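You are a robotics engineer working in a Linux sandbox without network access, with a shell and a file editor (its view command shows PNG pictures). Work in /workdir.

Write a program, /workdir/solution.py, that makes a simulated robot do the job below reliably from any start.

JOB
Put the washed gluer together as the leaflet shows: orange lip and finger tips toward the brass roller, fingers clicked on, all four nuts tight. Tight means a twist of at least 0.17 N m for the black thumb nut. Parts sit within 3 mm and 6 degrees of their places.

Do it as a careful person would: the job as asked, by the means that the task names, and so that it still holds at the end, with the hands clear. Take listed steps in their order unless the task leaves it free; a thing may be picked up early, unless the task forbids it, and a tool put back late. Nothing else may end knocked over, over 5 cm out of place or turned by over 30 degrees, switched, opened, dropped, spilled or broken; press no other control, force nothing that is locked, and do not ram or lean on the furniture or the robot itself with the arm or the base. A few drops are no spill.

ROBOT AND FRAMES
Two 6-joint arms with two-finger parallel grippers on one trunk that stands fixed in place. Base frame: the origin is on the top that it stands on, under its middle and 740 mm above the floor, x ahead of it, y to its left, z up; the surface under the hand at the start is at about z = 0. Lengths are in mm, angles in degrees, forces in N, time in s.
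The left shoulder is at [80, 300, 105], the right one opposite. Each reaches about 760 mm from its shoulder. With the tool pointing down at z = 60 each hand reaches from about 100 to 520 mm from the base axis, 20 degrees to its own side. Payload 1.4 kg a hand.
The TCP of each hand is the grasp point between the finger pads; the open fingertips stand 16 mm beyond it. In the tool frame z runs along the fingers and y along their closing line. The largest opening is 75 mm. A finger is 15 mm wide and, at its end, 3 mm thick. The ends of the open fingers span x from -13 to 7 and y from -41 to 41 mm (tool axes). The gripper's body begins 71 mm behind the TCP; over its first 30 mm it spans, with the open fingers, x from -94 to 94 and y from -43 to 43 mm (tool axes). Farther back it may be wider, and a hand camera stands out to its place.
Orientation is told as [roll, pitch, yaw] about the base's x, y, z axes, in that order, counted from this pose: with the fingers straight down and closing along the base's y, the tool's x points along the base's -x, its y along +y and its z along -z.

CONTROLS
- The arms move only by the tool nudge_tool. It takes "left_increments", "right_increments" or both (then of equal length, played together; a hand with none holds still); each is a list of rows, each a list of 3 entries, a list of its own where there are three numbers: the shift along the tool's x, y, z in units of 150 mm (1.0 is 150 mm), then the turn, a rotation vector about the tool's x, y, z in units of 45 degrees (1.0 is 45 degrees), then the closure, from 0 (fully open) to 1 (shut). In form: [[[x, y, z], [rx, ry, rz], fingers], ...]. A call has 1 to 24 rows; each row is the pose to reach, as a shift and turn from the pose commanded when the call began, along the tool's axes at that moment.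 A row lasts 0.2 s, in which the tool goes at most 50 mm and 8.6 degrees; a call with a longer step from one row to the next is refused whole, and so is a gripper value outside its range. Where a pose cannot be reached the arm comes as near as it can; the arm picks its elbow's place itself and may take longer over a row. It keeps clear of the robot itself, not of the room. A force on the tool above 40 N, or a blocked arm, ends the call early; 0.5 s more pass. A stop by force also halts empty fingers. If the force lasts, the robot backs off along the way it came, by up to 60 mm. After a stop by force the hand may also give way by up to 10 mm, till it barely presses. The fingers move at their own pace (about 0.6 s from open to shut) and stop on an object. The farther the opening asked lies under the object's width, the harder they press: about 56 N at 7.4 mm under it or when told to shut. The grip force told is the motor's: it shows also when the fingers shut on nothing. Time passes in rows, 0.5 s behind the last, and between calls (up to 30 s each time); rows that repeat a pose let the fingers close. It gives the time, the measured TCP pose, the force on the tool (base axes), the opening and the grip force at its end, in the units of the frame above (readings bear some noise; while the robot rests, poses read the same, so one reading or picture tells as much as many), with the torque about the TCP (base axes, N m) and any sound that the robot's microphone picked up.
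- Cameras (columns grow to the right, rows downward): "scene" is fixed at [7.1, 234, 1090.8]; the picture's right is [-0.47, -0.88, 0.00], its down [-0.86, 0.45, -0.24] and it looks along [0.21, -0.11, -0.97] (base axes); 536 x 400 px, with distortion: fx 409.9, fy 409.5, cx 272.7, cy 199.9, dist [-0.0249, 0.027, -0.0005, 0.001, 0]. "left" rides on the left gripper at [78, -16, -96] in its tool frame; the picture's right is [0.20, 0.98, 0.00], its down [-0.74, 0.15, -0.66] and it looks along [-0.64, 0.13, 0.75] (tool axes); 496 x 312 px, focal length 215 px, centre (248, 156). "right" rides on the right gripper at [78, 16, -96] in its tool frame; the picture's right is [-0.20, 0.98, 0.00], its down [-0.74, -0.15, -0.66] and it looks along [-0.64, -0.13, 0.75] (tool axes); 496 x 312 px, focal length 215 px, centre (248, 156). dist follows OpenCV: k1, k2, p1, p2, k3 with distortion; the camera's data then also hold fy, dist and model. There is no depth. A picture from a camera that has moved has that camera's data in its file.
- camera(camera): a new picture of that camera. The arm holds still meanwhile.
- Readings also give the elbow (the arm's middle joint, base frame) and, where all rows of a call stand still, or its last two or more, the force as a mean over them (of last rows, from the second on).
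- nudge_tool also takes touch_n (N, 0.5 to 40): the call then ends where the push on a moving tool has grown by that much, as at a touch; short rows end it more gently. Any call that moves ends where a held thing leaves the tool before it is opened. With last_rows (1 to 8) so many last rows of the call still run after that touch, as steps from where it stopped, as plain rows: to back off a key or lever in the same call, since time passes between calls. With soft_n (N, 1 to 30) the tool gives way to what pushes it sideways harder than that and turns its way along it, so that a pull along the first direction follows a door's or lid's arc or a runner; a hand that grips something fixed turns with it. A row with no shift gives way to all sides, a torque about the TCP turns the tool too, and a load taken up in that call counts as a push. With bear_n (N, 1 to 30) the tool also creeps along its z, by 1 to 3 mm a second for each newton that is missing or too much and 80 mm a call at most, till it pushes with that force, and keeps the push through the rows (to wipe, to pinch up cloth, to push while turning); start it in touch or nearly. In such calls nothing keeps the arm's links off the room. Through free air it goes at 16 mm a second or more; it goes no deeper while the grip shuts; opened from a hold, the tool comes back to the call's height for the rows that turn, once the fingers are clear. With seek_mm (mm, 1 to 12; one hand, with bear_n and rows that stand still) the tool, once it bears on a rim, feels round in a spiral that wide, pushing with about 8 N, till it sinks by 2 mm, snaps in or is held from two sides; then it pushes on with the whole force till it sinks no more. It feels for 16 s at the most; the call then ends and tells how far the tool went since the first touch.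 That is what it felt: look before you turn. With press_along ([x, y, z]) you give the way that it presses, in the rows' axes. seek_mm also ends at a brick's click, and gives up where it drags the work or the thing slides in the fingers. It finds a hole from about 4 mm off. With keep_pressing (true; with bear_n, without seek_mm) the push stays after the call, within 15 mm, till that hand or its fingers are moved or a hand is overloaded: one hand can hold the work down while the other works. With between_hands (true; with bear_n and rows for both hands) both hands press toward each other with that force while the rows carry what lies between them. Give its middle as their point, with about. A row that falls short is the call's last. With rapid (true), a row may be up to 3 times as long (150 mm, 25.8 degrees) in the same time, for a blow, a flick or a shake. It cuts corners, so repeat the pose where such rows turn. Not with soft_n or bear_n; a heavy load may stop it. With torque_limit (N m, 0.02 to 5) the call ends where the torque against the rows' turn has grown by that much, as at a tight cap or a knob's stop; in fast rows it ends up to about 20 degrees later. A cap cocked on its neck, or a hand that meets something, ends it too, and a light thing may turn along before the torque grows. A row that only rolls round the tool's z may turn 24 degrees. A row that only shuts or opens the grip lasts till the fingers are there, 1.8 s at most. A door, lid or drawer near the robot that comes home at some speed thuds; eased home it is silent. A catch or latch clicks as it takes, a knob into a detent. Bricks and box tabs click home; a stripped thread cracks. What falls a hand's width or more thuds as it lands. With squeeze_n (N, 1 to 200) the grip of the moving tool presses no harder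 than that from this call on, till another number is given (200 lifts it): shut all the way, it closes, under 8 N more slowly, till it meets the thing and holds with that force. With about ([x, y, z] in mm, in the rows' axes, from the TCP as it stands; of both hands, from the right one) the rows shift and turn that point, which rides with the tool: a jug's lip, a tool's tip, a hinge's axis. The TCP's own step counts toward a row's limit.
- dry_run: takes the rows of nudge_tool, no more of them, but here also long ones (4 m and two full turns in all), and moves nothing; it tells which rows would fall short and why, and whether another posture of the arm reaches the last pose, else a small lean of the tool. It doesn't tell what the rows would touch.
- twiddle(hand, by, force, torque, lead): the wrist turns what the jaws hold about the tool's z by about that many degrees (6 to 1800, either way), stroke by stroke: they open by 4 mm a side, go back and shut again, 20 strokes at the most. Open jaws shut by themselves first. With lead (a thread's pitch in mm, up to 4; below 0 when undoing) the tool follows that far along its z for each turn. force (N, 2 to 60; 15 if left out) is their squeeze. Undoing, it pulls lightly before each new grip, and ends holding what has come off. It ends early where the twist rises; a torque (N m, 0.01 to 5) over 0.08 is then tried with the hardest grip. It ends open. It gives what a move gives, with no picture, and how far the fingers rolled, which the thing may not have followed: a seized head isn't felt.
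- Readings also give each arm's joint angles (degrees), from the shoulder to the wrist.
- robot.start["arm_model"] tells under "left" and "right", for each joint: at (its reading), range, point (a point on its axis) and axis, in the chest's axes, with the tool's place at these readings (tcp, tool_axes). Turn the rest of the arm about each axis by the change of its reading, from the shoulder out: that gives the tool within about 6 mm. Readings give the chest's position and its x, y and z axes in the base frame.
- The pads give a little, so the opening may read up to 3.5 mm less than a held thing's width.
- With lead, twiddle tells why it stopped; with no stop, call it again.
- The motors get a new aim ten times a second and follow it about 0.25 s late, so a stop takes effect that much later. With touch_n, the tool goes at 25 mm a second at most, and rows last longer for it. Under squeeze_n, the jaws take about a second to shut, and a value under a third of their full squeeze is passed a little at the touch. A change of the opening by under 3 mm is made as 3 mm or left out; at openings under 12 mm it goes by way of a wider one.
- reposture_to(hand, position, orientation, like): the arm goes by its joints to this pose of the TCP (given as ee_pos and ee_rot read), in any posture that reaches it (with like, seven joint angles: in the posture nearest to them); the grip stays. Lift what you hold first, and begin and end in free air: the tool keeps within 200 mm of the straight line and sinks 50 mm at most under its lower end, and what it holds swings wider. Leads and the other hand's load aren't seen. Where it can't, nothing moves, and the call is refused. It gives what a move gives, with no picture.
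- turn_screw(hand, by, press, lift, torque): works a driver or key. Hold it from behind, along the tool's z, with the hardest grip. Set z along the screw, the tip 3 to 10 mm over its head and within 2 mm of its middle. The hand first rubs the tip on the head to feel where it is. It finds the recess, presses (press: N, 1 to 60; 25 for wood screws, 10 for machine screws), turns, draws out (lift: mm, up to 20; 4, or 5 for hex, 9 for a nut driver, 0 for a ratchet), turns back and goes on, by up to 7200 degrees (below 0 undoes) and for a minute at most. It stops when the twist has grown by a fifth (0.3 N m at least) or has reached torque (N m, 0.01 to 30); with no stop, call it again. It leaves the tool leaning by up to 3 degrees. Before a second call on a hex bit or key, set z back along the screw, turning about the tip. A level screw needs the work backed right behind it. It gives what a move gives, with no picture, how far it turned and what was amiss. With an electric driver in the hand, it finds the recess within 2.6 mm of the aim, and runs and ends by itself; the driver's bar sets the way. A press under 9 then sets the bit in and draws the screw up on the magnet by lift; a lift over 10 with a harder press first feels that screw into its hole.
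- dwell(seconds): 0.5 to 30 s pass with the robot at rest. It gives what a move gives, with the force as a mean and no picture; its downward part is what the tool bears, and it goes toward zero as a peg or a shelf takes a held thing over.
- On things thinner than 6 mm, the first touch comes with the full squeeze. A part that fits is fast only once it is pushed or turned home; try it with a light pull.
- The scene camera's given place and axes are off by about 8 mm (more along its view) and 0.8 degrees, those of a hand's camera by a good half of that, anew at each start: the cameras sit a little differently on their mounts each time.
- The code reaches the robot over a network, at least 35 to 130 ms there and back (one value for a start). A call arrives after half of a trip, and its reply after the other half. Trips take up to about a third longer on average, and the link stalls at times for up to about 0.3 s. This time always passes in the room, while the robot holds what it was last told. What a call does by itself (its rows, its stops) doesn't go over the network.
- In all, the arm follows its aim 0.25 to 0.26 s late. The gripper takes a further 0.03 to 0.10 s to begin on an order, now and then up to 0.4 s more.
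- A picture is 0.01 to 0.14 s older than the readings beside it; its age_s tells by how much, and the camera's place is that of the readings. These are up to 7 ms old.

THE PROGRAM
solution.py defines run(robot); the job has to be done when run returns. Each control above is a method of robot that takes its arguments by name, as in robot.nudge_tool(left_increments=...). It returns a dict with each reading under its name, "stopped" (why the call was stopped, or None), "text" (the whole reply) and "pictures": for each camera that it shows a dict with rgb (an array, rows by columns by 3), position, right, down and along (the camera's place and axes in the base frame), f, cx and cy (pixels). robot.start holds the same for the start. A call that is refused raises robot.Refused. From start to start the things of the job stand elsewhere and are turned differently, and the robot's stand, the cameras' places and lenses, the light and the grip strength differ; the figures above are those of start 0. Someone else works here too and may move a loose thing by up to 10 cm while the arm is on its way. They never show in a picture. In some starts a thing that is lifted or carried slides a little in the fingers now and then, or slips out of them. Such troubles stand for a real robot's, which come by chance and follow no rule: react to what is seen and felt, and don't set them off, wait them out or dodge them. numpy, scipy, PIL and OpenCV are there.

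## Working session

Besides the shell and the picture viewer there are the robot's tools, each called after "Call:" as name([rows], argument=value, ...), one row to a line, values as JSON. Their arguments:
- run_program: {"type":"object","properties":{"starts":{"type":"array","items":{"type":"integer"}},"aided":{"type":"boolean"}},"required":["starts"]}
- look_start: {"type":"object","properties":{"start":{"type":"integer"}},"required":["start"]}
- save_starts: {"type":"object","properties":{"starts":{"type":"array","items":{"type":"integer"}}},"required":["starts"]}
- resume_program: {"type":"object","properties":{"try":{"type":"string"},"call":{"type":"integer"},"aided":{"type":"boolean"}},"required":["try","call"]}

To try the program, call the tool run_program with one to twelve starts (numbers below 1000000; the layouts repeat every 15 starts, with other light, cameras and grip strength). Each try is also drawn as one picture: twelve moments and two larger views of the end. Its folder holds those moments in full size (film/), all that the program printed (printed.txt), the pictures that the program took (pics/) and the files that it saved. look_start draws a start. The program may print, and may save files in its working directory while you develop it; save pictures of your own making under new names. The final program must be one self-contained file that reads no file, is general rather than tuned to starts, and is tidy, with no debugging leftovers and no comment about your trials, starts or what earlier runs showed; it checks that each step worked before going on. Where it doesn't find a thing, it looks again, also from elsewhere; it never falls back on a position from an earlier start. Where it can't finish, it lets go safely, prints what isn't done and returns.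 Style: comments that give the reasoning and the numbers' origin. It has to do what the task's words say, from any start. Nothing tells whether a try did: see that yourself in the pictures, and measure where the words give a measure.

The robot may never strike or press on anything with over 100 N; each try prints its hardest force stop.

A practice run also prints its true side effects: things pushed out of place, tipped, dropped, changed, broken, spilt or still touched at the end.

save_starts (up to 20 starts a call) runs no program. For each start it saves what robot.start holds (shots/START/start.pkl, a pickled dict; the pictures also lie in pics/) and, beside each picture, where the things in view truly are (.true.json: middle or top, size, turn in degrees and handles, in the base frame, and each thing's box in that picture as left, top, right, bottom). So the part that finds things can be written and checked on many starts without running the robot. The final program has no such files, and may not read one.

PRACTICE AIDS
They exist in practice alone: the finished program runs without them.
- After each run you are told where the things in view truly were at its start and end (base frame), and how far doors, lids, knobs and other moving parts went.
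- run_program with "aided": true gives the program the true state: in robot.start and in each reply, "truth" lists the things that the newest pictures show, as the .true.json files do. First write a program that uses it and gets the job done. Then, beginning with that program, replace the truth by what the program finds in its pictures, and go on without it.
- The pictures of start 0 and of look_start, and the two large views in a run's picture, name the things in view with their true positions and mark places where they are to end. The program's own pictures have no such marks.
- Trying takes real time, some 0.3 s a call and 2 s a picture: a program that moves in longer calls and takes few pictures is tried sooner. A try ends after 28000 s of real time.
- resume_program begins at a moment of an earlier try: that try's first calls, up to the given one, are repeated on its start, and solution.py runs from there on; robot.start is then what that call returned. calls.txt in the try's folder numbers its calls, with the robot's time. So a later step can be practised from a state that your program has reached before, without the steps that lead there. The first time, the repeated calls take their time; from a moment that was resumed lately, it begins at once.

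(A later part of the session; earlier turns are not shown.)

```bash
cd /workdir && wc -l src/*.py && cat src/p0_head.py src/p1_shapes.py
```

```text
    57 src/dev.py
   104 src/p0_head.py
   333 src/p1_shapes.py
   197 src/p2_vision.py
   285 src/p3_arm.py
   261 src/p4_parts.py
   297 src/p5_bench.py
   174 src/p6_plans.py
   386 src/p7_handling.py
    89 src/p8_nuts.py
   144 src/p9_job.py
  2327 total
"""Assembles the wrap gluer in the order of its leaflet.

The arms' readings are off by millimetres and degrees, while the fits leave about half a millimetre.
So every part, the frame and the robot's own fingers are described as solids, and their edges are
fitted to the hand cameras' pictures. A held part is steered by where it is seen against the frame.

Lengths are in mm, forces in N; angles are in degrees unless they are rotation vectors (radians).
Poses are 4 x 4 matrices.
"""
from contextlib import suppress
from copy import copy

import cv2
import numpy as np
from scipy.spatial import ConvexHull
from scipy.spatial.transform import Rotation

inv = np.linalg.inv
norm = np.linalg.norm


class Trouble(Exception):
    """A step did not work out; the caller looks again and retries, or gives up."""


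# ---------------------------------------------------------------------------------------------
# Poses
# ---------------------------------------------------------------------------------------------

def twist(x):
    """The pose with shift x[:3] and rotation vector x[3:]."""
    T = np.eye(4)
    T[:3, :3] = cv2.Rodrigues(np.array(x[3:], float))[0]
    T[:3, 3] = x[:3]
    return T


def untwist(T):
    return np.concatenate([T[:3, 3], cv2.Rodrigues(T[:3, :3].copy())[0][:, 0]])


def skew(v):
    return np.array([[0, -v[2], v[1]], [v[2], 0, -v[0]], [-v[1], v[0], 0]])


def adjoint(T):
    """Takes a small motion (shift, rotation vector) from the pose's own axes into the outer ones."""
    R = T[:3, :3]
    return np.block([[R, skew(T[:3, 3]) @ R], [np.zeros((3, 3)), R]])


def shift(x=0.0, y=0.0, z=0.0):
    return twist([x, y, z, 0, 0, 0])


def turn(roll=0.0, pitch=0.0, yaw=0.0):
    T = np.eye(4)
    T[:3, :3] = Rotation.from_euler("xyz", [roll, pitch, yaw], degrees=True).as_matrix()
    return T


def moved(T, points):
    return np.asarray(points) @ T[:3, :3].T + T[:3, 3]


def about(point, T):
    """The motion T with its turn taken about `point`."""
    return shift(*point) @ T @ shift(*-np.asarray(point))


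def raised(T, height):
    return shift(z=height) @ T


def swivelled(T, yaw):
    """The pose turned about the vertical through its origin."""
    return about(T[:3, 3], turn(yaw=yaw)) @ T


def yaw_of(T):
    return np.degrees(np.arctan2(T[1, 0], T[0, 0]))


def tilt_of(T):
    return np.degrees(np.arccos(np.clip(T[2, 2], -1, 1)))


def gap(A, B):
    """Distance and angle between two poses."""
    x = untwist(inv(A) @ B)
    return norm(x[:3]), np.degrees(norm(x[3:]))


def blend(A, B, share):
    x = untwist(inv(A) @ B)
    return A @ twist(x * share)


DOWN = turn(pitch=180)  # the tool's axes with the fingers straight down


def tool_pose(position, yaw=0.0, lean=0.0):
    """Fingers down, leaning away from the camera by `lean`; the camera looks toward `yaw`."""
    return shift(*position) @ turn(pitch=-lean, yaw=yaw) @ DOWN
# ---------------------------------------------------------------------------------------------
# Shapes
# ---------------------------------------------------------------------------------------------

class Shape:
    """A union of convex solids, with sample points on its edges and faces."""

    def __init__(self, step):
        self.step = step  # spacing of the edge samples
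        self.solids = []  # (planes, centre, radius)
        self.corners_by_solid = []
        self.rods = []  # cylinders, whose side edges depend on the viewpoint
        self.edges = []  # rows of point, tangent, flag for edges that count even on a flat face
        self.faces = []  # rows of point, normal

    def line(self, a, b, always=True):
        a, b = np.array(a, float), np.array(b, float)
        length = norm(b - a)
        if length > 1.5:
            n = max(1, round(length / self.step))
            for share in (np.arange(n) + 0.5) / n:
                self.edges.append(np.r_[a + share * (b - a), (b - a) / length, always])

    def ring(self, centre, radius, axis=2):
        u, v = np.eye(3)[(axis + 1) % 3], np.eye(3)[(axis + 2) % 3]
        for t in np.linspace(0, 2 * np.pi, max(12, int(2 * np.pi * radius / self.step)), endpoint=False):
            c, s = np.cos(t), np.sin(t)
            self.edges.append(np.r_[centre + radius * (c * u + s * v), c * v - s * u, 1])

    def solid(self, corners, edges=True):
        corners = np.array(corners, float)
        self.corners_by_solid.append(corners)
        hull = ConvexHull(corners)
        planes = hull.equations
        centre = corners.mean(0)
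        distinct = np.unique(planes.round(4), axis=0, return_index=True)[1]
        self.solids.append((planes[distinct], centre, norm(corners - centre, axis=1).max()))
        spread = np.random.default_rng(0)
        for i, triangle in enumerate(hull.simplices):
            a, b, c = corners[triangle]
            count = int(norm(np.cross(b - a, c - a)) / (4 * self.step ** 2) + spread.random())
            for weights in spread.dirichlet([1.5] * 3, count):
                self.faces.append(np.r_[weights @ corners[triangle], planes[i, :3]])
            for j in hull.neighbors[i]:
                if edges and j > i and planes[i, :3] @ planes[j, :3] < 0.95:
                    self.line(*corners[np.intersect1d(triangle, hull.simplices[j])], always=False)

    def box(self, xs, ys, zs, edges=True):
        self.solid([(x, y, z) for x in xs for y in ys for z in zs], edges)

    def prism(self, outline_xz, ys):
        self.solid([(x, y, z) for x, z in outline_xz for y in ys])

    def rod(self, start, end, radius, rings=(True, True)):
        start, end = np.array(start, float), np.array(end, float)
        axis = int(np.argmax(abs(end - start)))
        t = np.arange(16) * np.pi / 8
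        rim = radius * np.roll(np.c_[0 * t, np.cos(t), np.sin(t)], axis, axis=1)
        self.solid(np.vstack([start + rim, end + rim]), edges=False)
        self.rods.append((start, end, radius))
        for centre, drawn in zip((start, end), rings):
            if drawn:
                self.ring(centre, radius, axis)

    def done(self, keep=None):
        """Drops the seams between the solids, and the edge points that `keep` rejects."""
        edges, faces = np.array(self.edges).reshape(-1, 7), np.array(self.faces)
        self.corners = np.vstack(self.corners_by_solid)
        self.centre = (self.corners.min(0) + self.corners.max(0)) / 2
        self.half = self.corners.max(0) - self.centre
        self.radius = norm(self.corners - self.centre, axis=1).max()
        self.faces = faces[self.distance(faces[:, :3] + 0.1 * faces[:, 3:]) > 0]
        self.skin = np.vstack([edges[:, :3], self.faces[:, :3]])
        # Around a seam, half of a small circle lies inside the material.
        u = np.cross(edges[:, 3:6], [0.31, 0.57, 0.76])
        u /= norm(u, axis=1, keepdims=True)
        v = np.cross(edges[:, 3:6], u)
        inside = sum(self.distance(edges[:, :3] + 0.2 * (u * np.cos(t) + v * np.sin(t))) < 0
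                     for t in (np.arange(24) + 0.37) * np.pi / 12)
        real = ((abs(inside - 12) > 1) | (edges[:, 6] > 0)) & (inside < 23)
        self.all_edges, self.keep = edges[real], keep
        self.edges = edges[real & (keep(*edges[:, :3].T) if keep else True), :6]
        return self

    def turned(self, T):
        """The same shape, described in other axes."""
        s = Shape(self.step)
        for corners in self.corners_by_solid:
            s.solid(moved(T, corners), edges=False)
        s.rods = [(moved(T, start), moved(T, end), radius) for start, end, radius in self.rods]
        s.edges = np.c_[moved(T, self.all_edges[:, :3]), self.all_edges[:, 3:6] @ T[:3, :3].T, self.all_edges[:, 6]]
        return s.done(self.keep)

    def grounded(self, T):
        """The pose T, raised or lowered till the shape's lowest corner is on the table."""
        return raised(T, -moved(T, self.corners)[:, 2].min())

    def distance(self, points, far=10.0):
        """A lower bound of the points' distance from the shape, negative inside, at most `far`."""
        result = np.full(len(points), far)
        close = np.flatnonzero((abs(points - self.centre) < self.half + far).all(1))
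        for planes, centre, radius in self.solids if len(close) else ():
            near = close[((points[close] - centre) ** 2).sum(1) < (radius + far) ** 2]
            if len(near):
                result[near] = np.minimum(result[near], (points[near] @ planes[:, :3].T + planes[:, 3]).max(1))
        return result

    def hides(self, eye, points, grow=-0.08):
        """Which points the shape, thickened by `grow`, hides from the eye."""
        rays = points - eye
        units = rays / norm(rays, axis=1, keepdims=True)
        hidden = np.zeros(len(points), bool)
        for planes, centre, radius in self.solids:
            to_centre = centre - eye
            near = to_centre @ to_centre - (units @ to_centre) ** 2 < (radius + 2 * abs(grow)) ** 2
            near &= ~hidden
            if near.any():
                rate = rays[near] @ planes[:, :3].T + 1e-12
                t = -(planes[:, :3] @ eye + planes[:, 3] - grow) / rate
                hidden[near] = np.where(rate < 0, t, 0).max(1) < np.where(rate > 0, t, 1).min(1).clip(max=1)
        return hidden

    def outline(self, eye):
        """The edge samples (point, tangent) that can be seen from the eye."""
        rows = [self.edges]
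        for start, end, radius in self.rods:
            length = norm(end - start)
            axis = (end - start) / length
            out = eye - start - (eye - start) @ axis * axis
            if norm(out) > 1.05 * radius:
                n = max(1, int(length / self.step))
                line = start + np.outer((np.arange(n) + 0.5) / n, end - start)
                c, out = radius / norm(out), out / norm(out)
                for side in (1, -1):
                    offset = radius * (c * out + side * np.sqrt(1 - c * c) * np.cross(axis, out))
                    rows.append(np.c_[line + offset, np.tile(axis, (n, 1))])
        rows = np.vstack(rows)
        return rows[~self.hides(eye, rows[:, :3])]


# The measures below were taken from close pictures of the kit. Every part has its origin at the
# middle of its underside (the rollers on their axis), and the frame's axes once it is in place:
# y along the rollers, x from the wiper bar toward the peg bar.
BASE_TOP, SILL, NOTCH_FLOOR, PILLAR_TOP, POST_TOP, STUD_TOP = 14.1, 25.8, 43.8, 62.9, 89.8, 109.9
CHEEK_Y, STUD_X, NOTCH_X, PILLAR_X, PILLAR_Y, PEG_PITCH = 90.0, 28.0, 50.0, -66.0, 72.0, 43.5
SIGNS = (1, -1)


def frame_shape():
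    s = Shape(3.0)
    s.box((-99, 74), (-113.8, 113.8), (0, BASE_TOP))
    for a in SIGNS:
        ys = (a * 85, a * 94.9)
        s.box((-67.9, 67.9), ys, (BASE_TOP, SILL))
        s.box((-29.8, 29.8), (a * 74.8, a * 78.6), (BASE_TOP, 17.7))  # ribs round the pan
        s.rod((PILLAR_X, a * PILLAR_Y, BASE_TOP), (PILLAR_X, a * PILLAR_Y, PILLAR_TOP), 7)
        s.rod((PILLAR_X, a * PILLAR_Y, PILLAR_TOP), (PILLAR_X, a * PILLAR_Y, 70), 2.8, (True, False))
        for b in SIGNS:
            s.box((b * 38.6, b * 42.4), (a * 40, a * 70), (BASE_TOP, 17.7))
            s.box((b * 37.9, b * 67.9), ys, (SILL, NOTCH_FLOOR))
            for outline in ([(15.1, SILL), (37.9, SILL), (37.9, POST_TOP), (17.5, POST_TOP), (15.1, 85.8)],
                            [(37.9, NOTCH_FLOOR), (44.6, NOTCH_FLOOR), (44.6, 54.4), (42.7, 57.7), (37.9, 57.7)],
                            [(67.9, NOTCH_FLOOR), (55.4, NOTCH_FLOOR), (55.4, 54.4), (57.3, 57.7), (67.9, 57.7)]):
                s.prism([(b * x, z) for x, z in outline], ys)
            s.rod((b * STUD_X, a * CHEEK_Y, POST_TOP), (b * STUD_X, a * CHEEK_Y, STUD_TOP), 2.85)
    return s.done(lambda x, y, z: z > 1)  # the foot's edge drowns in its shadow


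def bearing_shape(floor, height):
    s = Shape(1.5)
    s.box((-14.7, 14.7), (-9.5, 9.5), (0, floor))
    for a in SIGNS:
        s.prism([(a * 5.4, floor), (a * 14.7, floor), (a * 14.7, height), (a * 7.5, height),
                 (a * 5.4, height - 3.2)], (-9.5, 9.5))
        for b in SIGNS:
            s.box((a * 14.7, a * 19), (b * 5.4, b * 9.5), (0, height))
    return s.done()


def finger_shape():
    s = Shape(1.2)
    s.box((-8.9, 8.9), (-6.9, 6.9), (0, 13.7))
    s.prism([(-8.9, 0.5), (-8.9, 6.4), (-34, 3.2), (-34, 1.5)], (-3, 3))
    for z in (0, 13.7):
        s.ring((0, 0, z), 3.15)
    return s.done(lambda x, y, z: (x > -9) | (z > 2.5))


def bar_shape(with_lip):
    s = Shape(2.0)
    s.box((-7.7, 7.7), (-84.2, 84.2), (0, 16))
    for a in SIGNS:
        s.box((-4.9, 4.9), (a * 84.2, a * 98), (3, 13))
    if with_lip:
        s.prism([(7.7, 4.2), (7.7, 8.2), (29.4, 5.4), (29.4, 4.2)], (-63.7, 63.7))
    else:
        for y in (-PEG_PITCH, 0, PEG_PITCH):
            s.rod((0, y, 16), (0, y, 22), 2.35)
    # The steel's sides mirror what lies round them, so only the upper edges show.
    return s.done(lambda x, y, z: (z > 12.9) | ((x > 8) & (z > 5)))


def cap_shape():
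    s = Shape(1.5)
    s.box((-39, 39), (-8.9, 8.9), (0, 9.5))
    for a in SIGNS:
        s.ring((a * STUD_X, 0, 9.5), 3.45)
    return s.done()


def nut_shape():
    s = Shape(1.2)
    s.rod((0, 0, 0), (0, 0, 12.8), 12.2)
    for z in (0, 12.8):
        s.ring((0, 0, z), 3.0)
    return s.done()


def plate_shape():
    s = Shape(2.0)
    s.box((-27.7, 27.7), (-81.8, 81.8), (0, 3.6))
    for a in SIGNS:
        s.box((-27.7, 27.7), (a * 61.3, a * 64.3), (3.6, 14))
        s.ring((0, a * PILLAR_Y, 3.6), 3.35)
    return s.done(lambda x, y, z: z > 3.5)


def strip_shape():
    """The cream strip that serves the feed plate as a rest."""
    s = Shape(2.0)
    s.box((-14, 14), (-55, 55), (0, 10))
    return s.done(lambda x, y, z: z > 1)


def pan_shape():
    s = Shape(2.5)
    s.box((-38, 38), (-74, 74), (0, 2), edges=False)
    for a in SIGNS:
        s.box((a * 36, a * 38), (-74, 74), (0, 24), edges=False)
        s.box((-38, 38), (a * 72, a * 74), (0, 24), edges=False)
        for inset in (-0.1, 2.1):  # the rim's two edges, short of the round corners
            s.line((a * (38 - inset), -67, 24.1), (a * (38 - inset), 67, 24.1))
            s.line((-31, a * (74 - inset), 24.1), (31, a * (74 - inset), 24.1))
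    return s.done()


def roller_shape(radius, shoulder):
    s = Shape(2.0)
    s.rod((0, -65.8, 0), (0, 65.8, 0), radius)
    for a in SIGNS:
        s.rod((0, a * 65.8, 0), (0, a * 80, 0), shoulder)
        s.rod((0, a * 80, 0), (0, a * 100, 0), 5)
    return s.done()


def cradle_shape():
    """The two forks in which a roller lies at the start, in the roller's axes."""
    s = Shape(3.0)
    for a in SIGNS:
        s.box((-16, 16), (a * 69, a * 80), (-25, 5))
    return s.done()


def leaflet_shape():
    """The leaflet's board, which leans back by 30 degrees from the middle of its foot."""
    s = Shape(12.0)
    s.prism([(0, 0), (190, 0), (165, 286)], (-214, 214))
    return s.done()


def jaw_shape():
    """One gripper finger in the tool's axes, with y counted from its pad."""
    s = Shape(1.5)
    sections = [[(x0, y0, z), (7, y0, z), (7, y1, z), (x0, y1, z)] for z, x0, y0, y1 in (
        (16, -3.8, 0, 2.5), (6, -13.6, 0.1, 4.6), (-8, -26.7, 0.85, 6.9), (-25, -42, 1.9, 13.6),
        (-45, -60, 3.1, 22.2), (-62, -85, 4, 29))]
    for lower, upper in zip(sections, sections[1:]):
        s.solid(lower + upper, edges=False)
        for a, b in zip(lower, upper):
            s.line(a, b)
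    for a, b in zip(sections[0], np.roll(sections[0], 1, axis=0)):
        s.line(a, b)
    return s.done(lambda x, y, z: z > -45)


def palm_shape():
    """The racks and rails behind the fingers."""
    s = Shape(4.0)
    s.box((-94, 8), (-60, 60), (-100, -61))
    return s.done()


def wrist_shape():
    """The camera on its stalk and the wrist's motors, generously."""
    s = Shape(6.0)
    s.box((8, 95), (-32, 32), (-120, -78))
    s.box((-85, 8), (-40, 40), (-230, -100))
    return s.done()


def post_shape(radius, height):
    s = Shape(6.0)
    s.rod((0, 0, 0), (0, 0, height), radius)
    return s.done()


FRAME, JAW, PALM, WRIST = frame_shape(), jaw_shape(), palm_shape(), wrist_shape()


def jaw_poses(opening):
    return [shift(y=opening / 2), shift(y=-opening / 2) @ np.diag([1.0, -1, 1, 1])]


def hand_bodies(tool, opening):
    return [(JAW, tool @ jaw) for jaw in jaw_poses(opening)] + [(PALM, tool), (WRIST, tool)]


def clearance(bodies, obstacles, far=10.0):
    """The least distance between two lists of (shape, pose), at most `far`."""
    least = far
    for a, pose_a in bodies:
        back = inv(pose_a)
        for b, pose_b in obstacles:
            b_in_a = back @ pose_b
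            # Most pairs are settled by their bounding boxes.
            if (abs(moved(b_in_a, b.centre) - a.centre) < a.half + abs(b_in_a[:3, :3]) @ b.half + far).all():
                least = min(least, a.distance(moved(b_in_a, b.skin), far).min(),
                            b.distance(moved(inv(b_in_a), a.skin), far).min())
    return least


def lowest(bodies):
    return min(moved(pose, shape.corners)[:, 2].min() for shape, pose in bodies)
```

```bash
cd /workdir && cat src/p2_vision.py
```

```text
# ---------------------------------------------------------------------------------------------
# Fitting shapes to pictures
# ---------------------------------------------------------------------------------------------

NEAR = 120.0  # about the distance from a hand camera to its fingertips


def sigmas(position, angle):
    """Uncertainties of a pose, from mm and degrees (one number, or one for each axis)."""
    return np.r_[np.broadcast_to(position, 3), np.radians(np.broadcast_to(angle, 3))]


def grid(reach, step, axes=np.eye(3)[:2]):
    """Offsets within a disc or ball along the given axes."""
    line = np.arange(-(reach // step), reach // step + 1) * step
    points = np.stack(np.meshgrid(*[line] * len(axes)), -1).reshape(-1, len(axes))
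    return points[norm(points, axis=1) <= reach] @ axes


def direction_bins(normals):
    return np.round(np.arctan2(normals[:, 1], normals[:, 0]) / np.pi * 8).astype(int) % 8


class Fit:
    """A fitted pose, the share of the edge samples that lie on an edge, and their number."""

    def __init__(self, pose, share=0.0, count=0, information=None):
        self.pose, self.share, self.count, self.information = pose, share, count, information


class View:
    """A picture with its camera's pose. Poses given to its methods are in the same axes as that."""

    def __init__(self, picture):
        self.rgb = picture["rgb"]
        self.focal = picture["f"]
        self.centre = np.array([picture["cx"], picture["cy"]]) - 0.5  # pixel middles are whole numbers here
        self.size = np.array(self.rgb.shape[1::-1])
        self.camera = shift(*picture["position"])
        axes = np.c_[picture["right"], picture["down"], picture["along"]]
        self.camera[:3, :3] = Rotation.from_matrix(axes).as_matrix()
        # The gamma lifts the shadows, where much of the dark blue frame lies.
        self.image = cv2.GaussianBlur(255 * (self.rgb / np.float32(255)) ** np.float32(0.7), (0, 0), 0.5)
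        self.blockers = []  # (shape, pose in the camera's axes) of what rides with the camera
        self.oriented = None
        # Light and colour cast vary, so colours are told as log ratios to the table's green.
        logs = np.log(cv2.GaussianBlur(self.rgb.astype(np.float32), (0, 0), 0.8) + 3)
        colour = np.dstack([logs[..., 0] - logs[..., 1], logs[..., 2] - logs[..., 1], logs[..., 1]])
        green = colour[(colour[..., 0] < -0.06) & (colour[..., 1] < -0.04) & (colour[..., 2] > 3.8)]
        self.colour = colour - (np.median(green, axis=0) if len(green) else 0)  # redder, bluer, brighter

    def pixels(self, points):
        """Where points in the camera's axes show."""
        return points[:, :2] / np.maximum(points[:, 2:], 1) * self.focal + self.centre

    def on_plane(self, uv, height=0.0):
        """The points at that height that show at these pixels (far away, if they look level or up)."""
        rays = np.c_[(uv - self.centre) / self.focal, np.ones(len(uv))] @ self.camera[:3, :3].T
        eye = self.camera[:3, 3]
        return eye + rays * (height - eye[2]) / np.minimum(rays[:, 2:], -1e-3)

    def unblocked(self, points, others=(), margin=3):
        """Which points (camera's axes) lie in the picture and are not behind the hand or `others`."""
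        uv = self.pixels(points)
        free = (points[:, 2] > 20) & (uv > margin).all(1) & (uv < self.size - 1 - margin).all(1)
        to_camera = inv(self.camera)
        for shape, pose, grow in ([(s, p, 0.7) for s, p in self.blockers]
                                  + [(s, to_camera @ p, 0.3) for s, p in others]):
            if free.any():
                back = inv(pose)
                free[free] = ~shape.hides(back[:3, 3], moved(back, points[free]), grow)
        return free

    def visible_edges(self, shape, pose, others=()):
        local = inv(self.camera) @ pose
        rows = shape.outline(inv(local)[:3, 3])
        return rows[self.unblocked(moved(local, rows[:, :3]), others)]

    def project_edges(self, rows, pose):
        """Edge samples in the camera's axes, their pixels, and the edges' normals in the picture."""
        local = inv(self.camera) @ pose
        points = moved(local, rows[:, :3])
        uv = self.pixels(points)
        along = self.pixels(points + 0.1 * rows[:, 3:] @ local[:3, :3].T) - uv
        return points, uv, np.c_[-along[:, 1], along[:, 0]] / (norm(along, axis=1, keepdims=True) + 1e-9)

    def nearest_edges(self, uv, normals, reach):
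        """How far along each normal the likeliest edge lies (pixels), and its strength (0 to 1)."""
        t = np.arange(-reach - 1, reach + 1.01, 0.5)
        across = uv[:, None] + t[:, None] * normals[:, None]
        profile = 0
        for side in (-1, 0, 1):
            at = (across + side * normals[:, None, ::-1] * [-1, 1]).astype(np.float32)
            profile = profile + cv2.remap(self.image, at, None, cv2.INTER_CUBIC, borderMode=cv2.BORDER_REPLICATE) / 3
        slope = norm(profile[:, 2:] - profile[:, :-2], axis=2)
        before, here, after, t = slope[:, :-2], slope[:, 1:-1], slope[:, 2:], t[2:-2]
        peak = (here > before) & (here >= after) & (here > 4)  # the grain gives slopes of up to 4
        merit = np.where(peak, np.minimum(here, 25) ** 0.7 * np.exp(-0.5 * (t / (0.6 * reach)) ** 2), 0)
        best = np.arange(len(uv)), merit.argmax(1)
        bend = np.minimum(before[best] - 2 * here[best] + after[best], -1e-6)
        offset = t[best[1]] + 0.25 * (before[best] - after[best]) / bend
        return np.where(peak[best], offset, 0), np.where(peak[best], np.minimum(here[best] / 15, 1), 0)

    def equations(self, rows, pose, anchor, reach):
        """Normal equations for a small move of the shape in the anchor's axes, and the share that fits."""
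        points, uv, normals = self.project_edges(rows, pose)
        # Close to the camera, half a millimetre makes several pixels; there they count as if seen from farther off.
        depth = np.maximum(points[:, 2:], NEAR)
        offset, strength = self.nearest_edges(uv, normals * depth / points[:, 2:], reach)
        local = inv(self.camera) @ anchor
        rate = self.focal / depth * np.c_[normals, -(normals * points[:, :2]).sum(1) / points[:, 2]]
        rate = rate @ local[:3, :3]
        J = np.c_[rate, np.cross(moved(inv(local), points), rate)]
        # An edge is found to 0.25 px, but neighbouring samples share their errors: each counts as 0.7 px.
        weight = 2 * strength / (1 + (offset / (0.3 * reach + 0.1)) ** 2) ** 2
        return J.T @ (J * weight[:, None]), J.T @ (weight * offset), np.mean((abs(offset) < 0.8) & (strength > 0))

    def fit(self, shape, pose, sigma, anchor=None, others=(), reaches=(3, 2, 1.5, 1.5), expected=None):
        """Moves the shape's edges onto the picture's, starting from `pose`.

        The shape is thought to lie at `expected`, give or take `sigma` in the anchor's axes.
        """
        expected = pose if expected is None else expected
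        anchor = expected if anchor is None else anchor
        prior = np.diag(sigma ** -2.0)
        rows, seen_at = None, None
        for reach in reaches:
            if rows is None or gap(seen_at, pose)[0] > 1.5 or gap(seen_at, pose)[1] > 2:
                rows, seen_at = self.visible_edges(shape, pose, others), pose
            if len(rows) < 8:
                return Fit(pose, information=0 * prior)
            H, g, share = self.equations(rows, pose, anchor, reach)
            strayed = untwist(inv(anchor) @ pose @ inv(expected) @ anchor)
            pose = anchor @ twist(np.linalg.solve(H + prior, g - prior @ strayed)) @ inv(anchor) @ pose
        return Fit(pose, share, len(rows), H)

    def silhouette(self, bodies, grow=0):
        """A mask of the pixels that the bodies cover, widened by `grow` pixels."""
        mask = np.zeros(self.rgb.shape[:2], np.uint8)
        for shape, pose in bodies:
            local = inv(self.camera) @ pose
            for corners in shape.corners_by_solid:
                points = moved(local, corners)
                points = points[points[:, 2] > 5]
                if len(points) > 2:
                    outline = cv2.convexHull((16 * self.pixels(points)).round().astype(np.int32))
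                    cv2.fillConvexPoly(mask, outline, 1, shift=4)
        return cv2.dilate(mask, np.ones((2 * grow + 1,) * 2)) > 0

    def hand_mask(self):
        return self.silhouette([(shape, self.camera @ pose) for shape, pose in self.blockers], 3)

    def edge_maps(self):
        """Edge strength for eight directions; capped, so that no single strong edge rules."""
        if self.oriented is None:
            smooth = cv2.GaussianBlur(self.image, (0, 0), 0.6)
            gx, gy = (cv2.Sobel(smooth, cv2.CV_32F, *d) / 8 for d in ((1, 0), (0, 1)))
            slopes = [norm(gx * np.float32(np.cos(t)) + gy * np.float32(np.sin(t)), axis=2)
                      for t in np.arange(8) * np.pi / 8]
            self.oriented = np.array([cv2.GaussianBlur(np.clip(slopes[k] - slopes[k - 4], 0, 8), (0, 0), 0.8)
                                      for k in range(8)])
            self.oriented[:, self.hand_mask()] = 1  # neither for nor against
        return self.oriented

    def votes(self, shape, pose, offsets):
        """How well the edges agree, for each of these offsets of the pose."""
        local = inv(self.camera) @ pose
        rows = shape.outline(inv(local)[:3, 3])
        points, _, normals = self.project_edges(rows[::1 + len(rows) // 120], pose)
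        points = points + (offsets @ self.camera[:3, :3])[:, None]
        u, v = self.pixels(points.reshape(-1, 3)).round().astype(int).T.reshape((2,) + points.shape[:-1])
        inside = (u >= 0) & (v >= 0) & (u < self.size[0]) & (v < self.size[1])
        return np.where(inside, self.edge_maps()[direction_bins(normals), v * inside, u * inside], 1).mean(1)

    def sweep(self, shape, poses, offsets, count):
        """Tries each pose at each offset, and gives those at which the edges agree best."""
        found = []
        for pose in poses:
            votes = self.votes(shape, pose, offsets)
            found.append((votes.max(), shift(*offsets[votes.argmax()]) @ pose))
        return [pose for _, pose in sorted(found, key=lambda item: -item[0])[:count]]

    def slide(self, shape, poses, reach, count):
        """Shifts each pose across the picture, by up to `reach` pixels, to where the most edges agree."""
        maps = np.pad(self.edge_maps(), ((0, 0), (reach, reach), (reach, reach)), constant_values=1)
        found = []
        for pose in poses:
            rows = self.visible_edges(shape, pose)
            if len(rows) < 8:
                continue
            points, uv, normals = self.project_edges(rows[::1 + len(rows) // 400], pose)
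            votes = sum(maps[k, y:y + 2 * reach + 1, x:x + 2 * reach + 1]
                        for (x, y), k in zip(uv.round().astype(int), direction_bins(normals))) / len(uv)
            y, x = np.unravel_index(votes.argmax(), votes.shape)
            step = np.array([x - reach, y - reach]) / np.mean(1 / points[:, 2]) / self.focal
            found.append((votes[y, x], shift(*self.camera[:3, :2] @ step) @ pose))
        return [pose for _, pose in sorted(found, key=lambda item: -item[0])[:count]]
```

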